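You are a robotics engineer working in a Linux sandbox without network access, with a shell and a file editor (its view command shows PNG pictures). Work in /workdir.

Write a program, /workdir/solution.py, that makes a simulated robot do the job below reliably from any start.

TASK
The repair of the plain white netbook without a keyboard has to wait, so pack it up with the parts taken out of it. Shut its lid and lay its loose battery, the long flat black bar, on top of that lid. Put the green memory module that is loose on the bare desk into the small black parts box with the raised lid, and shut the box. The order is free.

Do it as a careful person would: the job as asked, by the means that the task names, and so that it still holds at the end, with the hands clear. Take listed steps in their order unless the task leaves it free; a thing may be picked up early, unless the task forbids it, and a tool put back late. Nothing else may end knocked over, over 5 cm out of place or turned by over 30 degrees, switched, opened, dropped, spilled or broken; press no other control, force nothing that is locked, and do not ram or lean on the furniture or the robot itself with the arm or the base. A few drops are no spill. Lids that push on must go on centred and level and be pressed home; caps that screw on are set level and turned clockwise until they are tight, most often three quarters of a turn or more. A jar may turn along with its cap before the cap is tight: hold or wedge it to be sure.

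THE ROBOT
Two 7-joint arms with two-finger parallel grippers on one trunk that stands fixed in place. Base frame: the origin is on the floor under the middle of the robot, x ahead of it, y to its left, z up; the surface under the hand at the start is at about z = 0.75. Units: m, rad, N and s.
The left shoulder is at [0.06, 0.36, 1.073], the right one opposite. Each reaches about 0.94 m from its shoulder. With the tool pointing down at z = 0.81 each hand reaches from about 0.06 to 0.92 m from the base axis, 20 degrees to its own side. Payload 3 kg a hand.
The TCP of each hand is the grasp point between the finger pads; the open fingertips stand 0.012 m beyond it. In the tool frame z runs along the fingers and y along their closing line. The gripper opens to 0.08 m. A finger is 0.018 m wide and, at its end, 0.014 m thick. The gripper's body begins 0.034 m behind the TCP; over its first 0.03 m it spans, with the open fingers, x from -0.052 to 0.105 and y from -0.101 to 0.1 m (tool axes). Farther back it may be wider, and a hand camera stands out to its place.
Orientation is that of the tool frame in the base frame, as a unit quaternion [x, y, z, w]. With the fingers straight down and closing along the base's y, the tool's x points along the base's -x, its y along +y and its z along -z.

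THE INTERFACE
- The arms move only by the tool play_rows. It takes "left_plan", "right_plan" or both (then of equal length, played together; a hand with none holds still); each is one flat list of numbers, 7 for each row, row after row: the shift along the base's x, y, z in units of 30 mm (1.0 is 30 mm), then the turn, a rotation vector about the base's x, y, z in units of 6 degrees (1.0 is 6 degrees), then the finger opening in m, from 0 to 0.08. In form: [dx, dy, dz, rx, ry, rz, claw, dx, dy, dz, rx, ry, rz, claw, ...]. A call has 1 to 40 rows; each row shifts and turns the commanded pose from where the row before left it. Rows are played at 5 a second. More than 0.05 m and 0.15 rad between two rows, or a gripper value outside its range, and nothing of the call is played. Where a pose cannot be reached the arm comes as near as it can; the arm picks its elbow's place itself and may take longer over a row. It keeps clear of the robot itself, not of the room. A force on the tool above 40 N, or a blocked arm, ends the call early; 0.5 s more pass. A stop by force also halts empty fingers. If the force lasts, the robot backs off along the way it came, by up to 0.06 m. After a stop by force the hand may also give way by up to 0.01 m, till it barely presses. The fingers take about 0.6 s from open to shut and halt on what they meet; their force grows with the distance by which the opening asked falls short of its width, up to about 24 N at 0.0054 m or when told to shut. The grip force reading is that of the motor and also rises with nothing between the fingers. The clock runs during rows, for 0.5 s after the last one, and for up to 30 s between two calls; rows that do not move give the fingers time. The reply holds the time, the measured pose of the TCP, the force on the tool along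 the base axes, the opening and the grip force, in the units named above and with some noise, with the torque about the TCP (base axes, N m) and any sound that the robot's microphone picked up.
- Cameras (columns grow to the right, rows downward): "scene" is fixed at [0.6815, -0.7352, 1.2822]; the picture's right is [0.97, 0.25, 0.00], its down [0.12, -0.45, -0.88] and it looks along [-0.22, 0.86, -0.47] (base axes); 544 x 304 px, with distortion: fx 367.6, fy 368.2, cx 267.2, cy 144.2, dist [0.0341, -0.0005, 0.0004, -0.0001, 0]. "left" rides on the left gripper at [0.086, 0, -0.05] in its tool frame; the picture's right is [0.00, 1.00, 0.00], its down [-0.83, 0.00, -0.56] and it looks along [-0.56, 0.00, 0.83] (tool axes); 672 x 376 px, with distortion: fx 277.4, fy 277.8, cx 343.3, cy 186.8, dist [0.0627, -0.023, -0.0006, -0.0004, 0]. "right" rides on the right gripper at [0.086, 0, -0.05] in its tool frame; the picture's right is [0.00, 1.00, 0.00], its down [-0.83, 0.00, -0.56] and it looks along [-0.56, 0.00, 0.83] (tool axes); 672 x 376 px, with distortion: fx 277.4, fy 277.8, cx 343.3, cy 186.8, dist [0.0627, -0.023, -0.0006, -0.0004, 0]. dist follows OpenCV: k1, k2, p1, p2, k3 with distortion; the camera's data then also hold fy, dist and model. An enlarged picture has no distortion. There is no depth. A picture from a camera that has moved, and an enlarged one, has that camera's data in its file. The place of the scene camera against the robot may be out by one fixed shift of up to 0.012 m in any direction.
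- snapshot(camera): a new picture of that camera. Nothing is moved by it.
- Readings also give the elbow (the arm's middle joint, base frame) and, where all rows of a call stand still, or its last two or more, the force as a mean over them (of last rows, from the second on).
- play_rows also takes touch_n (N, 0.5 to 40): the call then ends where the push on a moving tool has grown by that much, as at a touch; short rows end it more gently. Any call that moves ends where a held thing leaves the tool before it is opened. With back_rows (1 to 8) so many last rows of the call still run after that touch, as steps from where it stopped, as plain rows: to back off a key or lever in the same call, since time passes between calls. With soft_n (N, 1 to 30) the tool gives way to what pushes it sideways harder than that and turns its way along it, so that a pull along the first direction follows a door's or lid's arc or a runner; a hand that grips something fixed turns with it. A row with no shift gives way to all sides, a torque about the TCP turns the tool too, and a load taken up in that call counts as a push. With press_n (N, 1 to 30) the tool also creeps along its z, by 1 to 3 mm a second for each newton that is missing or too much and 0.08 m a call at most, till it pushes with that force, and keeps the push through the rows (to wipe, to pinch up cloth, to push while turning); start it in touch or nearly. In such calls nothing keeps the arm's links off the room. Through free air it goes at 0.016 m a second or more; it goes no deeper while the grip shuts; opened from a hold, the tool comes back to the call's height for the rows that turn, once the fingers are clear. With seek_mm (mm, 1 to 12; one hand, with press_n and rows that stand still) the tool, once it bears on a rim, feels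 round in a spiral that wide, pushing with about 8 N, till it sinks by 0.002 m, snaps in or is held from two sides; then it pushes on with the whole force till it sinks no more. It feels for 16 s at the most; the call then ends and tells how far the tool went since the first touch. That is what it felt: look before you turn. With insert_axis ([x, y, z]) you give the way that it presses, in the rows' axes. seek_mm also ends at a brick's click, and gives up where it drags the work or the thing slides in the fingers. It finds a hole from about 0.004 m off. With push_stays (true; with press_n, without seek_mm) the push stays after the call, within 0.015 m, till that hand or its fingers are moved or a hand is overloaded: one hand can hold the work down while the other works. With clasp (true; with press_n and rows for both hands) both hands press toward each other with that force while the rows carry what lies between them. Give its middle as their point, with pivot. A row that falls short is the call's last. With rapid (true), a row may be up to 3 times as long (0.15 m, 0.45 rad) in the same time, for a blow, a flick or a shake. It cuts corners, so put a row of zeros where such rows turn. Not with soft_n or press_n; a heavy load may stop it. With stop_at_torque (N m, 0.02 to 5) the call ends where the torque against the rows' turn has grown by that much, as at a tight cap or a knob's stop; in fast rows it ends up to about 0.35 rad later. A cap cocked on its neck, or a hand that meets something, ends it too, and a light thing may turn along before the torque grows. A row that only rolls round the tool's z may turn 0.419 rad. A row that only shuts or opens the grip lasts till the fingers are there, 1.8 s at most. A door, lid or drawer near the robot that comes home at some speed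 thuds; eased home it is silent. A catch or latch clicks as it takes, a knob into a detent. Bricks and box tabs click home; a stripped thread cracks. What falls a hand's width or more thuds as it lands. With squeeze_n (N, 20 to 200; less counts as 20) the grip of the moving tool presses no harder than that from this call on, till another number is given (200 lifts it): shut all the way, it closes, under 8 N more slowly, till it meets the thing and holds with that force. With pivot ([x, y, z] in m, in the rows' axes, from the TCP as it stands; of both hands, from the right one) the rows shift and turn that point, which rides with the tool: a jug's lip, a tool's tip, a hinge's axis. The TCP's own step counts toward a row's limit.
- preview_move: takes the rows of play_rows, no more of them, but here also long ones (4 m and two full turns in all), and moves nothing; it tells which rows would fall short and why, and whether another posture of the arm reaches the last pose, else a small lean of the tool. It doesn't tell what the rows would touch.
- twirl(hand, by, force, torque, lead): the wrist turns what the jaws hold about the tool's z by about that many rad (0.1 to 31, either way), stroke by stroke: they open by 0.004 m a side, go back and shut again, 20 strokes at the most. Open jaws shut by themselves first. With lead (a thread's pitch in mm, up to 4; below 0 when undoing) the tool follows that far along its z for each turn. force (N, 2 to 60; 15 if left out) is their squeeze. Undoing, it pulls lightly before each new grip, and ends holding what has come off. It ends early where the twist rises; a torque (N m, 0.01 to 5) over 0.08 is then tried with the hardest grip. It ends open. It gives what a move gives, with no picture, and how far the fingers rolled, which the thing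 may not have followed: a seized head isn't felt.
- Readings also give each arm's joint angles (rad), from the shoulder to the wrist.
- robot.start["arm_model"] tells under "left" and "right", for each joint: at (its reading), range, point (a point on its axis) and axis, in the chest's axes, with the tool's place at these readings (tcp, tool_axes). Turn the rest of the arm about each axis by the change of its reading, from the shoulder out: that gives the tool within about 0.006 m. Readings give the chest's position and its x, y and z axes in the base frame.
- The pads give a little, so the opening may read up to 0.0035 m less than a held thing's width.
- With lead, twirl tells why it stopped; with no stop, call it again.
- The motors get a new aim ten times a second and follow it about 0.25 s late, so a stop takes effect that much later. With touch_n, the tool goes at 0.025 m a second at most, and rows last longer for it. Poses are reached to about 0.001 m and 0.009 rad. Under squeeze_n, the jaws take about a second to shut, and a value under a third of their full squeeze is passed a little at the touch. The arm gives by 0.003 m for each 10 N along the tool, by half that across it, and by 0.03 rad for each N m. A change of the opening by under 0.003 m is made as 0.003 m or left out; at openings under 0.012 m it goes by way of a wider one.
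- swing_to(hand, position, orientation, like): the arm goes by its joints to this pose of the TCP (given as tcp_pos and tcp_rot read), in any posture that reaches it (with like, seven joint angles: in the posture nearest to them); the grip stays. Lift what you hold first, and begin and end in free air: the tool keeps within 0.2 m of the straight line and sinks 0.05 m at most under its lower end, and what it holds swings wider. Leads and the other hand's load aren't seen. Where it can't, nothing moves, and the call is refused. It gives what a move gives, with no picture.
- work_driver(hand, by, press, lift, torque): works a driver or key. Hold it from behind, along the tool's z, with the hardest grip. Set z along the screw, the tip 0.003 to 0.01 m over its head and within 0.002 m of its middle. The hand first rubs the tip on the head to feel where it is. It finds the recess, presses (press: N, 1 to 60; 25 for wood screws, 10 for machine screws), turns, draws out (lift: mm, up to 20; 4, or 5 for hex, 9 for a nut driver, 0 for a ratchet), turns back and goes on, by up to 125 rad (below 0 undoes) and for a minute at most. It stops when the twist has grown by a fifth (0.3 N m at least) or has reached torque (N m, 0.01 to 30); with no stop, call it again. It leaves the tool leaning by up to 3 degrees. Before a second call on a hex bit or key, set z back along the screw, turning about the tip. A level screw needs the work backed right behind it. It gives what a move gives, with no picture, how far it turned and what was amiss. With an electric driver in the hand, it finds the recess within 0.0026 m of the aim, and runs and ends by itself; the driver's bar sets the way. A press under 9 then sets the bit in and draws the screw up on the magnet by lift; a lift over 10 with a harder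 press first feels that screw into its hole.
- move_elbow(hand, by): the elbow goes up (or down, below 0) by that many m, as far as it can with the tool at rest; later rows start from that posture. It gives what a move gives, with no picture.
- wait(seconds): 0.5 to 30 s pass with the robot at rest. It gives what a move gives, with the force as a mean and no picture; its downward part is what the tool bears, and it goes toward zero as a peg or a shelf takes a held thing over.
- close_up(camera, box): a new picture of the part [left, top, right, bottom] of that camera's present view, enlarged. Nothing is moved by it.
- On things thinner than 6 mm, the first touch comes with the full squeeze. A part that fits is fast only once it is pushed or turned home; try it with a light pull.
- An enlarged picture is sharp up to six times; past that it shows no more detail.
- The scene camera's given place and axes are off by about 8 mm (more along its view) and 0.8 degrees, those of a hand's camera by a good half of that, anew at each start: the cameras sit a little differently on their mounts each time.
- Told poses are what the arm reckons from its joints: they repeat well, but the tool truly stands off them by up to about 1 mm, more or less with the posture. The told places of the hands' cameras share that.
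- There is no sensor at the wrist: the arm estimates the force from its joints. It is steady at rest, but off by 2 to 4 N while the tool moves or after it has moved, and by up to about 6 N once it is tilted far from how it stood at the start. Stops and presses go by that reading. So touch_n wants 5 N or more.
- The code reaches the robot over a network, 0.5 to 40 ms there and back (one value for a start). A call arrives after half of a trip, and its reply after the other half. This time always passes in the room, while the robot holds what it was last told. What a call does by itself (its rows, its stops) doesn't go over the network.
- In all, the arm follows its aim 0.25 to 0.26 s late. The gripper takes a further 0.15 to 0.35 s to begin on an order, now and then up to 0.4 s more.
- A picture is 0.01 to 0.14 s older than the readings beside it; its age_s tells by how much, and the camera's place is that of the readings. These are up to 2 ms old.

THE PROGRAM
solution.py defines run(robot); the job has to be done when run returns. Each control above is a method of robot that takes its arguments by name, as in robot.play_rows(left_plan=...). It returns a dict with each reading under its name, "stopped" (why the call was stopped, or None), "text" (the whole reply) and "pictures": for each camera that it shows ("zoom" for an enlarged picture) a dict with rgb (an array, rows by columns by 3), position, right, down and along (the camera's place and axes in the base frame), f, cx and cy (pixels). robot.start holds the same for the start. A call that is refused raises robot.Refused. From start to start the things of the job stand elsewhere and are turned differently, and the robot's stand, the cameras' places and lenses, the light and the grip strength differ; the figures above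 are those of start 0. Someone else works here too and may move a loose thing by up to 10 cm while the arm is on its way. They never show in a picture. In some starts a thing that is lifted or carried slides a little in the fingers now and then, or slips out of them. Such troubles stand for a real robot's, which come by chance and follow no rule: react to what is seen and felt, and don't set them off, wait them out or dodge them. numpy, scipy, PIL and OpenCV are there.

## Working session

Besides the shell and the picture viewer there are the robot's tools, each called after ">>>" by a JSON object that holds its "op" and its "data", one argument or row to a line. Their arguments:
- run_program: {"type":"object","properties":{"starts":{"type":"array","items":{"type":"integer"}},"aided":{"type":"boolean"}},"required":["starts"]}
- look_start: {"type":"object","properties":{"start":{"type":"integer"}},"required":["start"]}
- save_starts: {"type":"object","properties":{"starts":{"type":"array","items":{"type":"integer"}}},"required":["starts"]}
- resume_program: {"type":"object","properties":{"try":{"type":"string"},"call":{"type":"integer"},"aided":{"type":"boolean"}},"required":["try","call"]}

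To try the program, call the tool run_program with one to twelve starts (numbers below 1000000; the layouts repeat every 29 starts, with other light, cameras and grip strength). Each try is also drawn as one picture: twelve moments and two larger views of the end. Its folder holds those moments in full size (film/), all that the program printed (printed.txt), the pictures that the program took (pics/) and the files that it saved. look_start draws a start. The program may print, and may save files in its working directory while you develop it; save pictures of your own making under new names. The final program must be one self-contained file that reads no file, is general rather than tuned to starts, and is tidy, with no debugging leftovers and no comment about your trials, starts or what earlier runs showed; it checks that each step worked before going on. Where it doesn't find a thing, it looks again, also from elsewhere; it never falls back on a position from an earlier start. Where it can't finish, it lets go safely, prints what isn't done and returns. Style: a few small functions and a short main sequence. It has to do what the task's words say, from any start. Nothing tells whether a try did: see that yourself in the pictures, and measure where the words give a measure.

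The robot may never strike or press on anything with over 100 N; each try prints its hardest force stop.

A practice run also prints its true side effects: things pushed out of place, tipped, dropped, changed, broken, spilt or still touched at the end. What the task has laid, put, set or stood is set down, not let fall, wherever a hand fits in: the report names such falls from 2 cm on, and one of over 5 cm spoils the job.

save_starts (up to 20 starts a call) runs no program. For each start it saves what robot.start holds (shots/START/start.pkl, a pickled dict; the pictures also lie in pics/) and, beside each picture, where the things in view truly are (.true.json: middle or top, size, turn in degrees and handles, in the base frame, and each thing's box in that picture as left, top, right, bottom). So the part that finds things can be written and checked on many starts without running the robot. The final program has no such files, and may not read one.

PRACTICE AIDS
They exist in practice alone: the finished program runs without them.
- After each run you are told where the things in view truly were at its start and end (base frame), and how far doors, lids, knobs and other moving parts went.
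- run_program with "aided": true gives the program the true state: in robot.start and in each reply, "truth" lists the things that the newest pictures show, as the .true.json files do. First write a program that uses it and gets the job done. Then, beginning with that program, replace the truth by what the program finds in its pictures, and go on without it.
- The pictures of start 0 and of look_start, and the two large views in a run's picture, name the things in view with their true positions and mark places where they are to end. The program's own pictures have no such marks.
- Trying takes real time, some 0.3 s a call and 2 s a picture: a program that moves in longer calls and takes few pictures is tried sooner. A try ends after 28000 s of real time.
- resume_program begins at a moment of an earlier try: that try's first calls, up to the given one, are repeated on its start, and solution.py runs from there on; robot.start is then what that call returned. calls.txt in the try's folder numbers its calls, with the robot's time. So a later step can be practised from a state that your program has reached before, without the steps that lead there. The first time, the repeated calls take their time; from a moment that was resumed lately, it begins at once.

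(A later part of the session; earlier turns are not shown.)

```bash
cd /workdir/dev; wc -l parts/*; cat build.sh; cat parts/a_models.py parts/b_vision.py
```

```text
  143 parts/a_models.py
  143 parts/b_vision.py
  118 parts/c_arm.py
  115 parts/d_bench.py
  167 parts/e_steps.py
   49 parts/z_debug.py
  735 total
#!/bin/bash
cd /workdir/dev/parts; cat a_*.py b_*.py c_*.py d_*.py e_*.py > ../sol.py
if [ "$1" = clean ]; then cp ../sol.py /workdir/solution.py; else cat ../sol.py z_debug.py > /workdir/solution.py; fi
python3 -c "import ast;ast.parse(open('/workdir/solution.py').read())"; wc -l ../sol.py
"""Pack up the plain netbook: shut it, lay its battery on it, and shut its memory module in the box.

A pose is [x, y, z, yaw, lean x, lean y]; a thing's pose ends with the angle of its lid.
Each frame has z up. A lid's hinge runs along x on the +y side; a hand's camera sits on its -x side.
"""

from copy import copy
from functools import cache
from itertools import product
from typing import NamedTuple

import cv2
import numpy as np
from scipy.ndimage import binary_opening, maximum_filter, minimum_filter
from scipy.optimize import differential_evolution, least_squares
from scipy.spatial.transform import Rotation

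DESK = 0.75
TRAVEL = 0.96  # a TCP this high is clear of everything on the desk
TIP = 0.012  # from the TCP to the fingertips
UP = np.array([0.0, 0.0, 1.0])
CUBE = np.array(list(product((-0.5, 0.5), repeat=3)))


class Setback(Exception):
    """A step did not go as planned."""


class Kind(NamedTuple):
    name: str
    colour: str
    blocks: tuple  # (middle, size) of the body, then of the shut lid
    rim: float  # how far inside and outside its outline the colour is tested
    distance: float  # how high above the desk it is looked at from
    sure: float  # the evidence in each view from which it counts as found
    heights: tuple = (0,)  # how high above the desk it may rest
    hinge: tuple = ()
    angles: tuple = (0,)  # the lid angles that a search starts from
    top: float = 0  # the height of the shut lid
    latched: bool = False


NETBOOK = Kind("netbook", "white", (((0, 0, 0.022), (0.265, 0.182, 0.006)), ((0, -0.003, 0.03), (0.265, 0.178, 0.003))),
               0.01, 0.38, 42, hinge=(0, 0.086, 0.032), angles=(1.6, 1.8, 2, 2.2, 2.4), top=0.038)
BOX = Kind("parts box", "dark", (((0, 0, 0.018), (0.135, 0.11, 0.022)), ((0, 0, 0.033), (0.134, 0.11, 0.004))),
           0.012, 0.3, 13, hinge=(0, 0.055, 0.031), angles=(1.55, 1.8), top=0.035, latched=True)
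BATTERY = Kind("battery", "dark", (((0, 0, 0.009), (0.188, 0.046, 0.018)),), 0.01, 0.28, 14, (0, 0.02, 0.038))
MODULE = Kind("memory module", "green", (((0, 0, 0.001), (0.068, 0.03, 0.002)),), 0.006, 0.26, 6, np.arange(0, 0.13, 0.01))
BOX_FLOOR = 0.007


def ramp(value, zero, one):
    return np.clip((value - zero) / (one - zero), 0, 1)


def barrier(clearance):
    """A cost that rises steeply over the last centimetre of clearance."""
    return 10 * (np.exp(-np.maximum(clearance, 0) / 0.003) - np.minimum(clearance, 0) / 0.003)


def wrap(angle):
    return (angle + np.pi) % (2 * np.pi) - np.pi


def heading(angle):
    return np.array([np.cos(angle), np.sin(angle), 0])


def frame(pose):
    """The axes of a pose as columns; its -z is tipped toward its lean."""
    return (Rotation.from_rotvec([pose[5], -pose[4], 0]) * Rotation.from_rotvec(pose[3] * UP)).as_matrix()


def posed(points, pose):
    return points @ frame(pose).T + pose[:3]


def raised(pose, by):
    return np.r_[pose[:3] + by, pose[3:]]


def line(poses, step):
    """The straight lines through the poses, in steps no longer than that."""
    path = [poses[0]]
    for goal in poses[1:]:
        change = goal - path[-1]
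        count = max(np.linalg.norm(change[:3]) / step, (abs(change[3]) + np.linalg.norm(change[4:])) / 0.14)
        path += list(np.linspace(path[-1], goal, int(count) + 2)[1:])
    return path


def filled(middle, size, step=0.014):
    """Points all through a block."""
    return np.stack(np.meshgrid(*[np.linspace(-s / 2, s / 2, int(s / step + 1.9)) for s in size]), -1).reshape(-1, 3) + middle


def fingers(opening):
    """Points all through each of the two tapered fingers, in the hand's frame."""
    x, y, z = np.array(list(product((-0.009, 0, 0.009), (0, 0.5, 1), np.linspace(0, 0.046, 4)))).T
    finger = np.c_[x, opening / 2 + y * (0.014 + 0.26 * z), z - TIP]
    return [finger, finger * (1, -1, 1)]


HAND = np.vstack([filled((0, 0, 0.04), (0.066, 0.204, 0.012)), filled((-0.026, 0, 0.047), (0.157, 0.05, 0.026)),
                  filled((0, 0, 0.1), (0.1, 0.204, 0))[::2], filled((0, 0, 0.15), (0.18, 0.18, 0))[::2]])


class Thing:
    """A kind of thing at a pose, with the origin and axes of its body and of its lid."""

    def __init__(self, kind, pose):
        self.kind, self.pose = kind, np.array(pose, float)
        self.at, self.axes, self.angle = self.pose[:3], frame(pose), pose[6]
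        frames = [(self.at, self.axes)]
        if kind.hinge:
            lid = self.axes @ Rotation.from_rotvec([-self.angle, 0, 0]).as_matrix()
            frames.append((self.at + (self.axes - lid) @ kind.hinge, lid))
        self.blocks = [(origin + axes @ middle, axes, np.array(size))
                       for (origin, axes), (middle, size) in zip(frames, kind.blocks)]

    def opened(self, angle):
        return Thing(self.kind, [*self.pose[:6], angle])

    def corners(self):
        return [middle + CUBE * size @ axes.T for middle, axes, size in self.blocks]

    def points(self, step):
        return np.vstack([middle + filled(0, size, step) @ axes.T for middle, axes, size in self.blocks])

    def gap(self, points):
        """Each point's distance from the thing."""
        beyond = np.array([abs((points - middle) @ axes) - size / 2 for middle, axes, size in self.blocks])
        return np.linalg.norm(beyond.clip(0), axis=-1).min(axis=0)

    def margins(self, points):
        """How far each point lies within the body's outline, seen from above."""
        middle, axes, size = self.blocks[0]
        return (size / 2 - abs((points - middle) @ axes))[:, :2].min(axis=1)

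    def holds(self, other):
        return self.margins(other.corners()[0]).min() > 0



def colour_maps(rgb):
    """How far each pixel is wood, white, green or dark, judged against the desk's own colour."""
    image = cv2.GaussianBlur(rgb.astype(np.float32), (0, 0), 0.8)
    yellow = image[..., :2].min(axis=2) - image[..., 2]
    desk = np.median(image[yellow >= 0.7 * np.percentile(yellow, 98)], axis=0)
    r, g, b = np.moveaxis(image / desk * np.float32([0.72, 0.54, 0.25]) + 0.01, 2, 0)
    wood = ramp(b / g, 0.8, 0.65) * ramp(g / r, 0.5, 0.6) * ramp(g / r, 1, 0.9) * ramp(r, 0.18, 0.28)
    white = ramp(b, 0.3, 0.55) * (1 - wood)
    green = ramp(r / g, 0.95, 0.65) * ramp(b / g, 1.1, 0.9) * ramp(g, 0.06, 0.12)
    outlines, _ = cv2.findContours(np.uint8(green > 0.4), cv2.RETR_EXTERNAL, cv2.CHAIN_APPROX_SIMPLE)
    for outline in outlines:
        cv2.fillConvexPoly(green, cv2.convexHull(outline), 1)
    dark = np.clip(1 - wood - white - green, 0, 1)
    return {"wood": wood, "bare": minimum_filter(wood, 9) ** 2, "white": white, "green": green, "dark": dark}


class View:
    """A hand camera's picture as undistorted colour maps."""

    def __init__(self, camera, picture):
        self.camera, self.eye = camera, np.array(picture["position"])
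        self.axes = np.array([picture["right"], picture["down"], picture["along"]]).T
        self.focal, self.centre = np.array([picture["f"], picture["fy"]]), np.array([picture["cx"], picture["cy"]])
        lens = np.c_[np.diag([*self.focal, 0])[:, :2], [*self.centre, 1]], np.array(picture["dist"], float)
        self.maps = {name: cv2.undistort(m, *lens) for name, m in colour_maps(picture["rgb"]).items()}
        self.seen = cv2.erode(cv2.undistort(np.ones_like(self.maps["wood"]), *lens), np.ones((5, 5)))

    def without(self, blocks, border):
        """The view without what lies behind the blocks, and so many pixels round them."""
        view = copy(self)
        view.seen = self.seen.copy()
        for points in blocks:
            hull = cv2.convexHull(np.int32(self.project(points)))
            cv2.polylines(cv2.fillConvexPoly(view.seen, hull, 0), [hull], True, 0, 2 * border)
        return view

    def project(self, points, mount=np.zeros(6)):
        """Pixels of points, for a camera that is shifted and turned on its mount by that much."""
        local = ((points - self.eye) @ self.axes - mount[:3]) @ Rotation.from_rotvec(mount[3:]).as_matrix()
        return local[..., :2] / np.maximum(local[..., 2:], 0.01) * self.focal + self.centre

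    def read(self, colour, pixels):
        value, seen = (cv2.remap(m, np.float32(pixels), None, cv2.INTER_LINEAR) for m in (self.maps[colour], self.seen))
        return value * seen, seen


def probes(thing, grow):
    """Points round the edge of each block, that far outside it."""
    ring = np.array([p for a in (-0.5, 0.5) for b in np.linspace(-0.4, 0.4, 5) for p in ((a, b, 0), (b, a, 0))])
    return np.vstack([middle + ring * (size + 2 * grow) @ axes.T for middle, axes, size in thing.blocks])


def guesses(views, kind, centre, radius):
    """The few poses at which the views show the kind's colour inside its outline and not outside."""
    cell = kind.rim / 2 + 0.001
    pad, n = int(0.3 / cell), int(2 * radius / cell)
    ticks = np.arange(-pad, n + pad) * cell - radius
    grid = np.stack(np.meshgrid(centre[0] + ticks, centre[1] + ticks, 0, indexing="ij"), -1)[:, :, 0]

    @cache
    def layer(level):
        colour, seen = np.sum([v.read(kind.colour, v.project(grid + UP * level * cell)) for v in views], axis=0)
        return (colour - seen / 2) / (seen + 0.5)

    def total(points):
        return sum(layer(k)[pad + i:pad + i + n, pad + j:pad + j + n] for i, j, k in np.int32(np.rint(points / cell)))

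    found, best = [], []
    for height, angle, yaw in product(kind.heights, kind.angles, np.radians(range(0, 360 if kind.hinge else 180, 6))):
        pose = np.array([0, 0, DESK + height, yaw, 0, 0, angle])
        thing = Thing(kind, pose)
        score = total(probes(thing, -kind.rim)) - total(probes(thing, kind.rim))
        pose[:2] = grid[pad:, pad:][np.unravel_index(score.argmax(), score.shape)][:2]
        found.append((score.max() * (1 - height), pose))
    for _, pose in sorted(found, key=lambda f: -f[0]):
        if all(np.linalg.norm(pose[:2] - p[:2]) > 0.03 or abs(wrap(pose - p))[3:].max() > 0.5 for p in best):
            best.append(pose)
    return best[:14]


def outline(pixels):
    """Points round the blocks with these corner pixels: each one's mix of the corners, and its outward normal."""
    blocks, unit, found = np.float32(pixels).reshape(-1, 8, 2), np.eye(len(pixels)), []
    for index, block in enumerate(blocks):
        hull = 8 * index + cv2.convexHull(block, returnPoints=False)[:, 0]
        others = [cv2.convexHull(other) for other in np.delete(blocks, index, axis=0)]
        for a, b in zip(hull, np.roll(hull, -1)):
            side = pixels[b] - pixels[a]
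            length = np.linalg.norm(side)
            for t in np.linspace(0.1, 0.9, min(int(length / 7), 20)):
                if all(cv2.pointPolygonTest(o, tuple(pixels[a] + t * side), True) < 6 * index - 3 for o in others):
                    found.append([*(unit[a] * (1 - t) + unit[b] * t), side[1] / length, -side[0] / length])
    return np.hsplit(np.array(found or [[*unit[0], 0, 0]]), [-2])


def edges(view, mount, thing, reach):
    """The seen points of the thing's outline, the pixel of the nearest edge for each, and whether that is strong."""
    mixes, normals = outline(view.project(np.vstack(thing.corners()), mount))
    steps = np.arange(-reach - 2, reach + 2.1, 0.5)
    line = view.project(mixes @ np.vstack(thing.corners()), mount)[:, None] + steps[:, None] * normals[:, None]
    value, seen = view.read(thing.kind.colour, line)
    drop = (value[:, :-8] + value[:, 2:-6] - value[:, 6:-2] - value[:, 8:]) / 2
    best = (drop * (1 - 0.3 * (steps[4:-4] / reach) ** 2)).argmax(axis=1)
    rows = np.flatnonzero(seen.min(axis=1) > 0.9)
    return mixes[rows], normals[rows], line[rows, best[rows] + 4], drop[rows, best[rows]] > 0.35


class Fit(NamedTuple):
    evidence: float  # points of the outline that lie on an edge, less those that do not
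    thing: Thing


def fit(views, kind, guess):
    """Pull a guess, and the cameras' mounts with it, onto the edges."""
    spread = np.array([0.05, 0.05, 0.02 if kind.heights[-1] else 0.002, 0.5, 0.015, 0.015, 0.3] + 2 * ([0.003] * 3 + [0.005] * 3))

    def unpack(x):
        return Thing(kind, guess + (x * spread)[:7]), dict(zip(("left", "right"), (x * spread)[7:].reshape(2, 6)))

    def misses(x, soft):
        thing, mounts = unpack(x)
        corners = np.vstack(thing.corners())
        miss = np.concatenate([((v.project(mix @ corners, mounts[v.camera]) - edge) * normal).sum(axis=1)[strong]
                               for v, (mix, normal, edge, strong) in zip(views, matches)])
        return np.r_[2 * x, np.sign(miss) * np.sqrt(np.log1p((miss / soft) ** 2)) * soft]

    x = np.zeros(len(spread))
    for reach in (14, 9, 5, 3, 2):
        thing, mounts = unpack(x)
        matches = [edges(v, mounts[v.camera], thing, reach) for v in views]
        x = least_squares(misses, x, args=[reach / 3], max_nfev=8).x
    strong = np.concatenate([match[3] for match in matches])
    return Fit(strong.sum() - (~strong).sum() - x @ x, unpack(x)[0])


def find(views, kind, centre, radius):
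    """The best fit of the kind to the views within that distance of the centre."""
    fits = [fit(views, kind, guess) for guess in guesses(views, kind, centre, radius)]
    fits = [f for f in fits if f.thing.angle > min(kind.angles) - 0.6]
    return max(fits, key=lambda f: f.evidence, default=Fit(0, None))
```

```bash
cd /workdir/dev; cat parts/c_arm.py parts/d_bench.py
```

```text
class Arm:
    """One arm: what it reaches, how it moves, and what it holds."""

    def __init__(self, robot, name):
        self.robot, self.name, self.reply = robot, name, robot.start
        self.shoulder = np.add(robot.start["chest position"], robot.start["arm_model"][name]["point"][1])
        self.side = np.sign(self.shoulder[1])
        self.opening, self.load, self.taken_at, self.clicked = 0.08, [], None, False

    def bearing(self, point):
        return np.arctan2(*(point[:2] - self.shoulder[:2])[::-1])

    def easy_yaw(self, point):
        """The middle of the wrist's range of yaw at that point."""
        return self.bearing(point) - self.side * np.pi / 4

    def unwrapped(self, pose):
        pose = np.array(pose, float)
        pose[3] = self.easy_yaw(pose) + wrap(pose[3] - self.easy_yaw(pose))
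        return pose

    def pose(self):
        axes = Rotation.from_quat(self.reply[f"{self.name}_tcp_rot"]).as_matrix() * (-1, 1, -1)
        lean = -axes[:2, 2] / np.sinc(np.arccos(min(1, axes[2, 2])) / np.pi)
        ahead = axes[:, 0] @ frame([0, 0, 0, 0, *lean])
        return self.unwrapped([*self.reply[f"{self.name}_tcp_pos"], np.arctan2(ahead[1], ahead[0]), *lean])

    def width(self):
        return self.reply[f"{self.name}_opening"]

    def spare(self, pose):
        """How much farther the arm could stretch at that pose, and how much more it could fold."""
        up = frame(pose)[:, 2]
        wrist = pose[:3] + 0.207 * up - self.shoulder
        across = np.sqrt(wrist @ wrist - (wrist @ up) ** 2)
        return 0.719 - np.hypot(wrist @ up, across - 0.088), across - 0.29

    def strain(self, pose):
        """A cost for being near the end of the reach or of the wrist's range, and for leaning."""
        return barrier(min(self.spare(pose))) + (wrap(pose[3] - self.easy_yaw(pose)) / 2.7) ** 16 + 4 * pose[4:] @ pose[4:]

    def send(self, rows, **how):
        """Play the rows. Gives the reason for a stop, or None."""
        for first in range(0, len(rows), 40):
            self.reply = self.robot.play_rows(**{f"{self.name}_plan": np.ravel(rows[first:first + 40]).tolist()}, **how)
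            self.clicked |= "click" in self.reply["text"]
            if "left the tool" in self.reply["text"]:
                self.load = []
                raise Setback(f"the {self.name} hand lost what it held")
            if self.reply["stopped"]:
                return self.reply["stopped"]
        return None

    def play(self, goals, step, **how):
        """Go through the goals in straight lines. Gives the reason for a stop, or None."""
        path = line([self.pose(), *map(self.unwrapped, goals)], step)
        return self.send([[*(b - a)[:3] / 0.03, *Rotation.from_matrix(frame(b) @ frame(a).T).as_rotvec(degrees=True) / 6,
                           self.opening] for a, b in zip(path, path[1:] + path[-1:])], **how)

    def move(self, *goals, step=0.04, **how):
        if stopped := self.play(goals, step, **how):
            raise Setback(f"the {self.name} arm stopped: {stopped}")
        if np.linalg.norm(self.pose()[:3] - goals[-1][:3]) > 0.01:
            raise Setback(f"the {self.name} arm fell short")

    def touch(self, goal, force):
        """Go down to the goal, or somewhat beyond it, until something bears the hand. Gives how far above it that is."""
        self.play([raised(goal, 0.012 * UP)], 0.01, touch_n=force)
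        for push in (force, force + 4):
            if not self.play([raised(goal, -0.03 * UP)], 0.0012, touch_n=push):
                raise Setback(f"the {self.name} hand touched nothing")
        return self.pose()[2] - goal[2]

    def set_fingers(self, opening):
        """Work the fingers gently, in small steps. Gives the reason for a stop, or None."""
        steps = np.linspace(self.width(), opening, int(abs(opening - self.width()) / 0.004) + 1)[1:]
        self.opening = opening
        return self.send([[0] * 6 + [step] for step in [*steps, *3 * [opening]]])

    def release(self):
        """Open the fingers a little round the load and rise from it."""
        self.set_fingers(min(self.width() + 0.012, 0.08))
        self.load = []
        self.move(raised(self.pose(), 0.04 * UP), step=0.01)

    def rise(self):
        pose = self.pose()
        if pose[2] < TRAVEL - 0.02:
            self.move(raised(pose, (TRAVEL - pose[2]) * UP), step=0.025)

    def park(self):
        """Go aside, and take up the posture of the start again."""
        goal = np.array([0.38, 0.52 * self.side, 1.1, 0, 0, 0])
        if np.linalg.norm(self.pose()[:3] - goal[:3]) > 0.02:
            self.rise()
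            self.play([goal], 0.04)
            self.reply = self.robot.swing_to(hand=self.name, position=goal[:3].tolist(), orientation=[0, 1, 0, 0],
                                             like=self.robot.start[f"{self.name}_joint angles"])

    def look(self, spot, turn, height):
        """View a spot of the desk at a slant, from as near to the wanted side as the arm reaches."""
        yaw = self.easy_yaw(spot) + turn
        eye = np.array([*spot, DESK + height]) - 0.4 * height * heading(yaw)
        for _ in range(200):
            lean = np.arctan2((spot - eye[:2]) @ heading(yaw)[:2], height) - 0.5
            pose = np.r_[eye, yaw, lean * heading(yaw)[:2]]
            pose[:3] -= frame(pose) @ (-0.086, 0, 0.05)
            stretch, fold = self.spare(pose)
            if min(stretch, fold) > 0.01:
                break
            eye += 0.005 * np.sign(stretch - fold) * heading(self.bearing(pose))
        self.rise()
        self.opening = 0.08
        self.play([raised(pose, max(0, TRAVEL - pose[2]) * UP)], 0.04)
        view = View(self.name, self.robot.snapshot(camera=self.name)["pictures"][self.name])
        return view.without([posed(finger, self.pose()) for finger in fingers(0.08)], 24)


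class Bench:
    """Both arms, and what their cameras have shown of the desk."""

    CELL = 0.005
    GRID = np.stack(np.meshgrid(np.arange(0.1, 1.15, CELL), np.arange(-0.6, 0.6, CELL), DESK, indexing="ij"), -1)[:, :, 0]
    LEVELS = np.arange(0.005, 0.13, 0.01)

    def __init__(self, robot):
        self.robot, self.arms = robot, [Arm(robot, "left"), Arm(robot, "right")]
        self.known, self.blocked, self.rings, self.overview = {}, [], [], []
        self.free, self.heights = np.zeros((len(self.LEVELS), *self.GRID.shape[:2])), None

    def use(self, arm):
        for other in self.arms:
            if other is not arm:
                other.park()
        return arm

    def ring(self, spot, height, turns=(2.1, 0, -2.1)):
        """Views from round a spot, by the arms that are near it. They are kept until something is handled."""
        for centre, how, views in self.rings:
            if np.linalg.norm(centre - spot) < 0.07 and how == turns:
                return views
        near = [np.linalg.norm(spot - arm.shoulder[:2]) for arm in self.arms]
        views = [self.use(arm).look(spot, arm.side * turn, height)
                 for arm, distance in zip(self.arms, near) if distance < min(near) + 0.14 for turn in turns]
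        for view, (index, level) in product(views, enumerate(self.LEVELS)):
            pixels = view.project(self.GRID + level * UP)
            self.free[index] += view.read("bare", pixels)[0] + 0.6 * (level > NETBOOK.top) * view.read("white", pixels)[0]
        self.rings.append((spot, turns, views))
        return views

    def spots(self, kind):
        """Where to look for a thing: where it was last seen, then where views of the whole desk suggest."""
        if kind.name in self.known:
            yield self.known[kind.name].at[:2]
            if kind.hinge:
                return
        for ahead, turns in ((0.6, (2, 0, -2)), (0.45, (1.3, -1.3)), (0.75, (2.3, 0.8, -0.8, -2.3))):
            if kind.name in self.known or not self.overview or ahead != 0.6:
                self.overview = [view for side in (0.16, -0.16) for view in self.ring(np.array([ahead, side]), 0.45, turns)]
            best = find(self.overview, kind, (0.6, 0), 0.48)
            if best.evidence > 0:
                yield best.thing.at[:2]

    def locate(self, *kinds):
        """Look closely until the thing is found as one of these kinds, the likelier ones first."""
        lids = [thing.corners()[1] for thing in self.known.values() if thing.angle > 1 and not kinds[0].hinge]
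        for spot in self.spots(kinds[0]):
            for turns, extra in (((2.1, 0, -2.1), 0), ((1.6, -0.5, -2.3), 0.08)):
                views = [view.without(lids, 2) for view in self.ring(spot, kinds[0].distance + extra, turns)]
                for kind in kinds:
                    best = find(views, kind, spot, 0.13)
                    if best.evidence > kind.sure * len(views):
                        self.known[kind.name] = best.thing
                        return best.thing
        raise Setback(f"the {kinds[0].name} was not found")

    def approach(self, arm, pose, opening):
        """Bring a hand down from above to a pose near its work."""
        self.use(arm).rise()
        arm.opening, self.rings = opening, []
        arm.move(raised(pose, max(0, TRAVEL - pose[2]) * UP))
        arm.move(pose, step=0.01, touch_n=9)

    def cells(self, points):
        return np.int32((points - self.GRID[0, 0])[:, :2] / self.CELL + 0.5).clip(0, np.array(self.GRID.shape[:2]) - 1)

    def map_heights(self, *ignored):
        """Work out how high things may stand on the desk, without the ignored ones."""
        hull = cv2.convexHull(np.int32(np.argwhere(minimum_filter(self.free[0], 7).T > 1.5)))
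        solid = (self.free < 0.9) & (cv2.fillConvexPoly(np.zeros(self.GRID.shape[:2]), hull, 1) > 0)
        for k in range(1, len(solid)):
            solid[k] = binary_opening(solid[k] & maximum_filter(solid[k - 1], 3), np.ones((1 + k // 2, 1 + k // 2)))
        heights = DESK + 0.01 * solid.sum(axis=0)
        for thing in self.known.values():
            points, cover = thing.points(0.004), np.zeros_like(heights)
            np.maximum.at(cover, tuple(self.cells(points).T), points[:, 2])
            heights[maximum_filter(cover, 7 if thing.kind.hinge else 5) > 0] = DESK
            heights = np.maximum(heights, cover * (thing not in ignored))
        self.heights = maximum_filter(heights, 3)

    def depth(self, points):
        return self.heights[tuple(self.cells(points).T)] - points[:, 2]

    def crowding(self, points):
        under = (self.depth(points) + 0.005).clip(0)
        return 40 * under.max() + 600 * under.mean()

    def cost(self, arm, pose, thing):
        """How awkward a pose is: for the arm, among the clutter, near that thing, and near where a hand was stopped."""
        hand = posed(HAND, pose)
        apart = [np.linalg.norm([*(pose - old)[:2], 0.03 * np.sin(pose[3] - old[3])]) for old in self.blocked]
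        return arm.strain(pose) + self.crowding(hand) + barrier(thing.gap(hand)).sum() + 8 * ramp(np.array(apart), 0.015, 0).sum()

    def route(self, arm, via, goal):
        """Cost and poses for taking the load by way of one pose to just above another, as low as the desk allows."""
        points = np.vstack([HAND, *fingers(arm.width()), *arm.load])
        poses = np.array(line([arm.pose(), via, goal], 0.032))
        needed = [pose[2] + self.depth(posed(points, pose)).max() for pose in poses]
        poses[:, 2] = maximum_filter(needed, 3) + 0.013 + np.ptp(arm.load[0][:, 2]) / 2
        poses = np.vstack([poses, raised(goal, 0.03 * UP)])
        lengths = np.linalg.norm(np.diff(poses[:, :3], axis=0), axis=1)
        return lengths @ (5 + 30 * ramp(poses[:-1, 2] - goal[2], 0.04, 0.1)) + max(map(arm.strain, poses)), poses

    def carry(self, arm, goal):
        """Take the load to just above the goal, by a way on which it is seldom high."""
        self.map_heights()
        goal = arm.unwrapped(goal)
        vias = [raised(goal, away * heading(angle)) for away in (0.07, 0.12, 0.18) for angle in np.radians(range(0, 360, 15))]
        _, poses = min((self.route(arm, via, goal) for via in [goal, *vias]), key=lambda r: r[0])
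        arm.move(poses[0], step=0.012)
        arm.move(*poses[1:], step=0.045)
```

```bash
cd /workdir/dev; cat parts/e_steps.py parts/z_debug.py
```

```text
def cheapest(plan, limits):
    """The arguments, within plus and minus the limits, at which the plan (cost, ...) costs least."""
    return differential_evolution(lambda x: plan(*x)[0], [(-limit, limit) for limit in limits],
                                  maxiter=40, popsize=14, tol=0, seed=0, polish=False).x


def behind_lid(thing, along, turn, clear=0):
    """The pose, turned as given, whose shut fingers lie against the back of the lid near its edge."""
    (middle, axes, size), hand = thing.blocks[1], frame([0, 0, 0, *turn])
    up, outward = hand[:, 2], -axes[:, 1]
    back = np.cross(up, thing.axes[:, 0])
    edge = middle + axes @ (along, -size[1] / 2, thing.kind.top - thing.kind.blocks[1][0][2])
    tip = edge - 0.125 * size[1] * (up if outward @ back > 0 else outward)
    return np.r_[tip + (abs(back @ hand) @ (0.009, 0.016, 0) + clear) * back + TIP * up, turn]


def resting(pose, points, height):
    """The pose at which the lowest of the hand's points is that high above the desk."""
    return raised(pose, (DESK + height - posed(points, pose)[:, 2].min()) * UP)


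def plan_shutting(bench, arm, thing):
    """Cost, arm, the poses that get behind the lid and sweep it down, and the pose that presses it home."""
    stages = [thing.opened(angle) for angle in np.linspace(max(thing.angle, 0.25), 0.25, 13)]
    wider = thing.opened(stages[0].angle + 0.016 / thing.blocks[1][2][1])

    def plan(along, yaw, *leans, every=4):
        yaw += arm.easy_yaw(thing.at)
        turns = np.linspace([yaw, *leans[:2]], [yaw, *leans[2:]], len(stages))
        entry = behind_lid(wider, along, turns[0], 0.008)
        sweep = [behind_lid(stage, along, turn) for stage, turn in zip(stages[::every], turns[::every])]
        press = resting(np.r_[thing.at + along * thing.axes[:, 0], turns[-1]], np.vstack(fingers(0)), thing.kind.top)
        states = [stages[0], *stages[::every], thing.opened(0)]
        cost = max(bench.cost(arm, pose, state) for pose, state in zip([entry, *sweep, press], states))
        cost += arm.strain(raised(entry, 0.06 * frame(entry)[:, 2])) + arm.strain(press)
        return cost + 100 * along ** 2 + np.cos(yaw - thing.pose[3]) ** 2, arm, entry, sweep, press

    return plan(*cheapest(plan, (0.042, 2.8, 0.6, 0.6, 0.4, 0.4)), every=1)


def shut(bench, kind):
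    """Push a lid down from behind with shut fingers, press it home, and feel that it lies level."""
    thing = bench.locate(kind, kind._replace(angles=(0, 0.5, 1)))
    bench.map_heights(thing)
    _, arm, entry, sweep, press = min((plan_shutting(bench, arm, thing) for arm in bench.arms), key=lambda p: p[0])
    bench.approach(arm, raised(entry, 0.06 * frame(entry)[:, 2]), 0)
    arm.move(entry, step=0.004, touch_n=9)
    arm.move(*sweep, step=0.004, touch_n=14)
    lifted = raised(sweep[-1], 0.008 * UP)
    arm.move(lifted, raised(press, (lifted[2] - press[2]) * UP), touch_n=9)
    if abs(arm.touch(press, 12)) > 0.006 or kind.latched and not any(each.clicked for each in bench.arms):
        raise Setback(f"the {kind.name}'s lid is not home")
    bench.known[kind.name] = thing.opened(0)


def plan_grip(bench, arm, thing, offset, holder):
    """Cost, pose, opening and the load in the hand's frame for a grip across the thing, that far from its middle.

    In a tight place the hand may either pitch or come down askew, so that the shutting fingers turn the thing.
    """
    (middle, size), options = thing.kind.blocks[0], []
    skews = np.linspace(-0.8, 0.8, 9) * (1 - abs(offset) / (size[0] / 2 - 0.012))
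    slants = [(skew, 0) for skew in skews] + [(0, pitch) for pitch in (-0.45, -0.3, -0.15, 0.15, 0.3, 0.45)]
    for turn, (skew, pitch), left, right in product((0, np.pi), slants, (0.012, 0.004), (0.012, 0.004)):
        yaw = thing.pose[3] + turn
        opening = size[1] / np.cos(skew) + 0.018 * abs(np.tan(skew)) + left + right
        spot = [*thing.at[:2], max(thing.at[2], DESK)] - offset * heading(yaw) + (left - right) / 2 * heading(yaw + skew + np.pi / 2)
        pose = np.r_[spot, yaw + skew, pitch * heading(yaw + skew)[:2]]
        load = posed(filled(middle, size) + (offset, 0, 0), [*pose[:4], 0, 0])
        pose[:3] += TIP * frame(pose)[:, 2] + 0.009 * abs(pitch) * UP
        points = posed(np.vstack(fingers(opening)), pose)
        off_the_rim = max(holder.margins(points).min(), -holder.margins(points).max())
        cost = bench.cost(arm, pose, holder) + bench.crowding(points) + barrier(off_the_rim - 0.003)
        cost += 30 * abs(offset) + 8 * abs(pitch) + 4 * abs(skew) - 60 * (left + right)
        options.append((cost, pose, opening, (load - pose[:3]) @ frame(pose)))
    return min((option for option in options if option[2] <= 0.08), key=lambda o: o[0])


def plan_drop(bench, arm, grip, load, holder, height):
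    """Cost and pose for setting the load down well within the holder's outline."""
    points = np.vstack([load, *fingers(np.ptp(load[:, 1]) + 0.012)])

    def plan(x, y, yaw, *lean):
        pose = resting(np.r_[holder.at + (x, y, 0), arm.easy_yaw(holder.at) + yaw, lean], points, height)
        cost = bench.cost(arm, pose, holder) + barrier(holder.margins(posed(points, pose)).min() - 0.009)
        laid = posed(load, pose)
        cost += 80 * laid[:, 2].std() + 200 * np.sum((laid.mean(axis=0) - holder.at)[:2] ** 2)
        return cost + 0.1 * abs(pose[3] - arm.unwrapped(grip)[3]) - 10 * holder.margins(laid).min(), pose

    return plan(*cheapest(plan, (0.06, 0.06, 2.8, 0.4, 0.4)))


def plan_transfers(bench, thing, holder, height):
    """For each arm and place of the grip: the costs of grip and drop, arm, grip pose, opening, load, drop pose."""
    bench.map_heights(thing, holder)
    for arm, offset in product(bench.arms, np.array([0, -1, 1, -2, 2]) * min(thing.kind.blocks[0][1][0] / 7, 0.018)):
        grip_cost, grip, opening, load = plan_grip(bench, arm, thing, offset, holder)
        drop_cost, drop = plan_drop(bench, arm, grip, load, holder, height)
        yield (grip_cost, drop_cost), arm, grip, opening, load, drop


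def pick(bench, arm, kind, grip, opening, load):
    """Feel down beside the thing to what it lies on, and grip it."""
    bench.approach(arm, raised(grip, 0.07 * UP), opening)
    if arm.touch(grip, 6) > 0.016:
        raise Setback(f"a finger came down on something near the {kind.name}")
    arm.move(raised(arm.pose(), kind.blocks[0][1][2] / 5 * UP))
    if arm.set_fingers(0) or abs(arm.width() - np.ptp(load[:, 1])) > 0.005:
        arm.release()
        raise Setback(f"the {kind.name} is not in the fingers")
    arm.load, arm.taken_at = [load], arm.pose()


def stow(bench, kind, holder_kind, height):
    """Set a thing down at that height within the holder's outline, and see that it lies there."""
    holder, thing = bench.locate(holder_kind), bench.locate(kind)
    costs, arm, grip, opening, load, drop = min(plan_transfers(bench, thing, holder, height), key=lambda p: sum(p[0]))
    if holder.holds(thing) and costs[0] > 8:
        print(f"The {kind.name} has slipped into its place, where no hand gets at it.")
        return
    pick(bench, arm, kind, grip, opening, load)
    try:
        bench.carry(arm, drop)
        if arm.touch(drop, 6) > 0.016:
            raise Setback(f"something is in the way of the {kind.name}")
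    finally:
        bench.known[kind.name] = Thing(kind, [*arm.pose()[:2], DESK, drop[3], 0, 0, 0])
    arm.release()
    if not bench.locate(holder_kind).holds(bench.locate(kind)):
        raise Setback(f"the {kind.name} does not lie where it should")


def recover(bench):
    """Put back whatever a hand still holds, and lift the hands clear."""
    for arm in bench.arms:
        if arm.load:
            bench.carry(arm, arm.taken_at)
            arm.touch(arm.taken_at, 6)
            arm.release()
        arm.rise()


def attempt(bench, step, *arguments):
    """Try a step a few times. Tells whether it worked."""
    for _ in range(8):
        try:
            recover(bench)
            step(bench, *arguments)
            return True
        except (Setback, bench.robot.Refused) as setback:
            print("Setback:", setback)
            bench.blocked += [arm.pose() for arm in bench.arms if arm.pose()[2] < TRAVEL - 0.02]
    return False


def run(robot):
    bench = Bench(robot)
    jobs = ([("shut the netbook", shut, NETBOOK),
             ("lay the battery on its lid", stow, BATTERY, NETBOOK._replace(angles=(0,)), NETBOOK.top)],
            [("put the memory module into the box", stow, MODULE, BOX, BOX_FLOOR),
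             ("shut the box", shut, BOX)])
    for steps in jobs:
        while steps and attempt(bench, *steps[0][1:]):
            steps.pop(0)
        for name, *_ in steps:
            print("Not done:", name)
    attempt(bench, lambda bench: bench.use(None))


import time, pickle
np.set_printoptions(precision=3, suppress=True, linewidth=200)
_log = open("log.txt", "w", buffering=1)
_T0 = time.time()
def _say(*a): print(f"{time.time()-_T0:5.0f}", *a, file=_log)
def _wrap(owner, name, show):
    f = owner[name] if isinstance(owner, dict) else getattr(owner, name)
    def g(*a, **k):
        r = f(*a, **k); show(r, *a, **k); return r
    if isinstance(owner, dict): owner[name] = g
    else: setattr(owner, name, g)
_G = globals()
_wrap(_G, "find", lambda r, v, k, c, rad: _say("find", k.name, len(v), "views r", rad, "->", round(r.evidence), r.thing and r.thing.pose))
_wrap(_G, "plan_shutting", lambda r, *a: _say("plan_shut", r[1].name, round(r[0], 2), "entry", r[2], "press", r[4]))
_wrap(_G, "plan_grip", lambda r, b, a, t, o, *x: _say("plan_grip", a.name, o, round(r[0], 2), r[1], r[2]))
_wrap(_G, "plan_drop", lambda r, b, a, g, l, h, *x: _say("   plan_drop", round(r[0], 2), r[1], "gap %.3f margin %.3f spare %.3f" % (h.gap(posed(HAND, r[1])).min(), h.margins(posed(l, r[1])).min(), a.spare(r[1])[0])))
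_play = Arm.play
def _played(s, goals, step, **how):
    had = bool(s.load); r = "SLIP"
    try: r = _play(s, goals, step, **how); return r
    finally:
        short = "SHORT " + s.reply["text"].split("out of reach")[1][:150] if "out of reach" in s.reply["text"] else ""
        if r or how or had or short or not goals:
            _say("play", s.name, "t", s.reply["t"], how, "at", s.pose(), "F", s.reply[s.name + "_force"], "open", s.width(), r and r[:70], "CLICK" * ("click" in s.reply["text"]), "THUD" * ("thud" in s.reply["text"]) + short)
Arm.play = _played
_VIEWS = []
_vinit = View.__init__
def _vi(s, camera, picture):
    _vinit(s, camera, picture); p = dict(picture); p["rgb"] = cv2.imencode(".png", p["rgb"])[1]
    _VIEWS.append([camera, p, []]); _say("view", len(_VIEWS) - 1, camera, s.eye)
View.__init__ = _vi
def _seen(r, arm, *a): _VIEWS[-1][2] = [posed(block, arm.pose()) for block in fingers(arm.width())]
_wrap(Arm, "look", _seen)
_print = print
_run = run
def run(robot):
    global print
    def print(*a, **k):
        _print(*a, **k)
        if "file" not in k: _say("PRINT", *a)
    try: _run(robot)
    finally: pickle.dump(_VIEWS, open("views.pkl", "wb")); _say("end")
_MAPS = []
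def _mapped(r, s, *ig):
    if ig: _MAPS.append(np.uint8((s.heights - DESK) * 1000)); pickle.dump(_MAPS, open("maps.pkl", "wb"))
_wrap(Bench, "map_heights", _mapped)
_wrap(_G, "pick", lambda r, b, a, k, g, o, l: _say("picked", a.name, "offset %.3f opening %.3f pitch %.2f" % (l[:, 0].mean(), o, np.hypot(*g[4:])), "skew %.2f" % ((g[3] - b.known[k.name].pose[3] + np.pi / 2) % np.pi - np.pi / 2)))
```

```bash
cd /workdir/runs/029_start625; grep -v " view " log.txt | grep -v plan_drop | cut -c1-230 | tail -75; cat printed.txt
```

```text
  210 plan_grip left -0.018 0.53 [ 0.531 -0.228  0.762  3.141 -0.     0.   ] 0.062
  217 plan_grip left 0.018 0.53 [ 0.531 -0.228  0.762 -0.001  0.    -0.   ] 0.062
  224 plan_grip left -0.036 1.07 [ 0.513 -0.228  0.762  3.141 -0.     0.   ] 0.062
  231 plan_grip left 0.036 1.07 [ 0.513 -0.228  0.762 -0.001  0.    -0.   ] 0.062
  239 plan_grip right 0.0 -0.01 [ 0.549 -0.228  0.762 -0.001  0.    -0.   ] 0.062
  247 plan_grip right -0.018 0.55 [ 0.531 -0.228  0.762  3.141 -0.     0.   ] 0.062
  252 plan_grip right 0.018 0.53 [ 0.531 -0.228  0.762 -0.001  0.    -0.   ] 0.062
  258 plan_grip right -0.036 1.08 [ 0.513 -0.228  0.762  3.141 -0.     0.   ] 0.062
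  263 plan_grip right 0.036 1.07 [ 0.513 -0.228  0.762 -0.001  0.    -0.   ] 0.062
  282 play left t 179.9 {'touch_n': 9} at [ 0.55  -0.228  0.832 -0.     0.     0.   ] F [1.8, -0.2, 0.1] open 0.0615 None  
  284 play left t 183.0 {'touch_n': 6} at [ 0.55  -0.228  0.774 -0.     0.     0.   ] F [0.5, -0.3, -0.1] open 0.0615 None  
  286 play left t 186.5 {'touch_n': 6} at [ 0.55  -0.228  0.762  0.002  0.     0.   ] F [-0.1, -0.9, -0.6] open 0.0615 stopped in row 15 (left hand): the force on the tool changed by as muc  
  287 play left t 188.4 {'touch_n': 10} at [ 0.55  -0.228  0.762  0.002  0.     0.   ] F [1.0, -1.4, -0.6] open 0.0615 stopped in row 7 (left hand): the force on the tool changed by as much  
  291 picked left offset 0.000 opening 0.062 pitch 0.00 skew 0.00
  293 play left t 195.9 {} at [ 0.549 -0.228  0.825 -0.006 -0.002  0.   ] F [2.8, -0.7, -2.3] open 0.0459 None  
  296 play left t 200.1 {} at [ 0.318  0.2    0.833 -0.711 -0.032 -0.001] F [1.2, 0.7, -4.1] open 0.0459 None  
  297 play left t 201.5 {'touch_n': 6} at [ 0.318  0.199  0.815 -0.711 -0.032 -0.001] F [1.6, -1.2, -2.6] open 0.0459 None  
  299 play left t 203.7 {'touch_n': 6} at [ 0.318  0.199  0.809 -0.711 -0.028 -0.007] F [0.5, -1.0, -0.9] open 0.0459 stopped in row 8 (left hand): the force on the tool changed by as much  
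  301 play left t 205.0 {'touch_n': 10} at [ 0.319  0.199  0.808 -0.711 -0.033 -0.003] F [2.1, 0.0, -3.4] open 0.0459 stopped in row 4 (left hand): the force on the tool changed by as much  
  321 find netbook 3 views r 0.13 -> 209 [ 0.316  0.199  0.752  2.071 -0.003 -0.012 -0.002]
  330 find battery 3 views r 0.13 -> 142 [ 0.317  0.198  0.789  2.431  0.006 -0.005  0.   ]
  346 find parts box 6 views r 0.48 -> 120 [ 0.782  0.006  0.75  -0.02  -0.001 -0.004  1.815]
  382 find parts box 6 views r 0.13 -> 213 [ 0.782  0.007  0.75   6.244 -0.004 -0.001  1.824]
  394 find memory module 6 views r 0.48 -> 29 [ 0.338 -0.151  0.743  1.585  0.001 -0.     0.   ]
  412 find memory module 3 views r 0.13 -> 65 [ 0.341 -0.149  0.729  1.583  0.    -0.    -0.   ]
  413 plan_grip left 0.0 -0.49 [ 0.341 -0.149  0.762  4.725  0.    -0.   ] 0.05399999999999999
  419 plan_grip left -0.009714285714285715 -0.2 [ 0.341 -0.158  0.762  4.725  0.    -0.   ] 0.05399999999999999
  426 plan_grip left 0.009714285714285715 -0.2 [ 0.341 -0.139  0.762  4.725  0.    -0.   ] 0.05399999999999999
  432 plan_grip left -0.01942857142857143 0.09 [ 0.341 -0.168  0.762  4.725  0.    -0.   ] 0.05399999999999999
  438 plan_grip left 0.01942857142857143 0.09 [ 0.341 -0.129  0.762  4.725  0.    -0.   ] 0.05399999999999999
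  443 plan_grip right 0.0 -0.49 [ 0.341 -0.149  0.762  1.583 -0.     0.   ] 0.05399999999999999
  449 plan_grip right -0.009714285714285715 -0.2 [ 0.341 -0.139  0.762  1.583 -0.     0.   ] 0.05399999999999999
  454 plan_grip right 0.009714285714285715 -0.2 [ 0.341 -0.158  0.762  1.583 -0.     0.   ] 0.05399999999999999
  459 plan_grip right -0.01942857142857143 0.09 [ 0.341 -0.129  0.762  1.583 -0.     0.   ] 0.05399999999999999
  464 plan_grip right 0.01942857142857143 0.09 [ 0.341 -0.168  0.762  1.583 -0.     0.   ] 0.05399999999999999
  479 play right t 307.1 {'touch_n': 9} at [ 0.341 -0.148  0.832  1.585 -0.001 -0.001] F [-1.2, 0.8, -0.9] open 0.0541 None  
  480 play right t 310.1 {'touch_n': 6} at [ 0.341 -0.148  0.774  1.582  0.001  0.004] F [-0.8, 0.6, -0.4] open 0.0541 None  
  482 play right t 313.0 {'touch_n': 6} at [ 0.341 -0.148  0.762  1.582 -0.     0.003] F [-0.8, 0.9, 1.0] open 0.0541 stopped in row 12 (right hand): the force on the tool changed by as mu  
  483 play right t 314.3 {'touch_n': 10} at [ 0.341 -0.148  0.762  1.582 -0.     0.003] F [-0.7, 0.5, 2.4] open 0.0541 stopped in row 4 (right hand): the force on the tool changed by as muc  
  486 PRINT Setback: the memory module is not in the fingers
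  521 find parts box 6 views r 0.13 -> 220 [ 0.782  0.007  0.75   6.244 -0.005 -0.006  1.816]
  536 find memory module 3 views r 0.13 -> 65 [ 0.341 -0.149  0.729  1.57   0.    -0.     0.   ]
  537 plan_grip left 0.0 1.91 [ 0.341 -0.149  0.762  4.111 -0.    -0.   ] 0.07266331198551997
  540 plan_grip left -0.009714285714285715 1.36 [ 0.341 -0.159  0.762  4.376 -0.    -0.   ] 0.062034062723175465
  545 plan_grip left 0.009714285714285715 1.59 [ 0.341 -0.139  0.762  4.265 -0.    -0.   ] 0.06588781180555373
  550 plan_grip left -0.01942857142857143 0.09 [ 0.341 -0.168  0.762  4.711 -0.    -0.   ] 0.05399999999999999
  554 plan_grip left 0.01942857142857143 0.09 [ 0.341 -0.13   0.762  4.711 -0.    -0.   ] 0.05399999999999999
  559 plan_grip right 0.0 1.91 [ 0.341 -0.149  0.762  0.97   0.     0.   ] 0.07266331198551997
  564 plan_grip right -0.009714285714285715 1.59 [ 0.341 -0.139  0.762  1.123  0.     0.   ] 0.06588781180555373
  568 plan_grip right 0.009714285714285715 1.36 [ 0.341 -0.159  0.762  1.235  0.     0.   ] 0.062034062723175465
  573 plan_grip right -0.01942857142857143 0.09 [ 0.341 -0.13   0.762  1.57   0.     0.   ] 0.05399999999999999
  577 plan_grip right 0.01942857142857143 0.09 [ 0.341 -0.168  0.762  1.57   0.     0.   ] 0.05399999999999999
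  589 play right t 399.0 {'touch_n': 9} at [ 0.341 -0.168  0.832  1.571 -0.003  0.   ] F [-0.3, 0.5, -0.1] open 0.0541 None  
  590 play right t 402.0 {'touch_n': 6} at [ 0.341 -0.168  0.774  1.571  0.004 -0.001] F [-0.6, 1.4, 0.6] open 0.0541 None  
  592 play right t 404.9 {'touch_n': 6} at [ 0.341 -0.168  0.762  1.571  0.001 -0.001] F [0.2, 0.4, 1.5] open 0.0541 stopped in row 12 (right hand): the force on the tool changed by as mu  
  592 play right t 406.1 {'touch_n': 10} at [ 0.341 -0.168  0.762  1.574  0.    -0.   ] F [-0.2, 0.5, -0.2] open 0.0541 stopped in row 3 (right hand): the force on the tool changed by as muc  
  595 picked right offset 0.019 opening 0.054 pitch 0.00 skew 0.00
  597 play right t 412.4 {} at [ 0.341 -0.168  0.777  1.571  0.    -0.   ] F [-0.8, -0.1, -0.8] open 0.0299 None  
  600 play right t 416.7 {} at [ 0.785 -0.012  0.802  1.533  0.094  0.035] F [-0.8, 1.6, 0.1] open 0.0299 None  
  601 play right t 418.1 {'touch_n': 6} at [ 0.784 -0.013  0.785  1.533  0.094  0.038] F [-0.9, 0.7, -0.6] open 0.0299 None  
  604 play right t 421.6 {'touch_n': 6} at [ 0.784 -0.013  0.772  1.533  0.094  0.038] F [-0.9, 0.8, 0.6] open 0.0299 stopped in row 15 (right hand): the force on the tool changed by as mu  
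  606 play right t 423.4 {'touch_n': 10} at [ 0.785 -0.013  0.772  1.533  0.086  0.035] F [-0.8, 0.8, 1.5] open 0.0299 stopped in row 7 (right hand): the force on the tool changed by as muc  
  639 find parts box 6 views r 0.13 -> 213 [ 0.776  0.007  0.75   6.225 -0.009  0.001  1.83 ]
  640 find memory module 6 views r 0.13 -> 113 [ 0.785  0.007  0.751  1.531  0.    -0.    -0.   ]
  642 find parts box 6 views r 0.13 -> 213 [ 0.776  0.007  0.75   6.225 -0.008  0.001  1.83 ]
  647 plan_shut left 0.08 entry [ 0.775  0.128  0.878 -1.749  0.007 -0.01 ] press [ 0.767  0.008  0.798 -1.749  0.058 -0.024]
  652 plan_shut right 0.85 entry [0.742 0.128 0.881 1.495 0.198 0.134] press [ 0.734  0.01   0.797  1.495  0.013 -0.003]
  664 play left t 499.3 {'touch_n': 9} at [ 0.774  0.129  0.939 -1.752  0.014 -0.007] F [0.4, -0.8, -1.0] open 0.0 None  
  665 play left t 503.2 {'touch_n': 9} at [ 0.774  0.129  0.878 -1.748  0.005 -0.009] F [0.3, 0.4, -1.3] open 0.0 None  
  674 play left t 515.4 {'touch_n': 14} at [ 0.764 -0.018  0.82  -1.746  0.053 -0.032] F [0.0, 1.7, -1.3] open 0.0 None  
  675 play left t 517.5 {'touch_n': 9} at [ 0.767  0.008  0.828 -1.746  0.055 -0.025] F [1.5, -1.4, -0.2] open 0.0 None  
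  676 play left t 518.9 {'touch_n': 12} at [ 0.766  0.009  0.81  -1.755  0.063 -0.026] F [1.6, 0.9, -0.8] open 0.0 None  
  680 play left t 523.1 {'touch_n': 12} at [ 0.767  0.008  0.798 -1.755  0.06  -0.025] F [0.9, 0.7, 0.4] open 0.0 stopped in row 18 (left hand): the force on the tool changed by as muc CLICK 
  682 play left t 525.4 {'touch_n': 16} at [ 0.767  0.008  0.797 -1.746  0.059 -0.024] F [1.0, 1.2, 2.2] open 0.0 stopped in row 9 (left hand): the force on the tool changed by as much  
  685 end
Setback: the memory module is not in the fingers
```

```bash
cd /workdir/runs/029_start625; ls; awk '$2>305 || 1' calls.txt | grep -n "" | awk -F'[ :]+' '{print}' | cut -c1-260 | grep -E " 3(0[5-9]|1[0-9]|2[0-5])\.[0-9]" | head -20
```

```text
calls.txt
film
film.png
log.txt
maps.pkl
pics
printed.txt
solution.py
views.pkl
94:94 307.1 s play_rows
95:95 310.1 s play_rows
96:96 313.0 s play_rows
97:97 314.3 s play_rows
98:98 315.2 s play_rows
99:99 316.2 s play_rows
100:100 318.0 s play_rows
101:101 319.7 s play_rows
102:102 321.9 s play_rows
103:103 325.0 s play_rows
```

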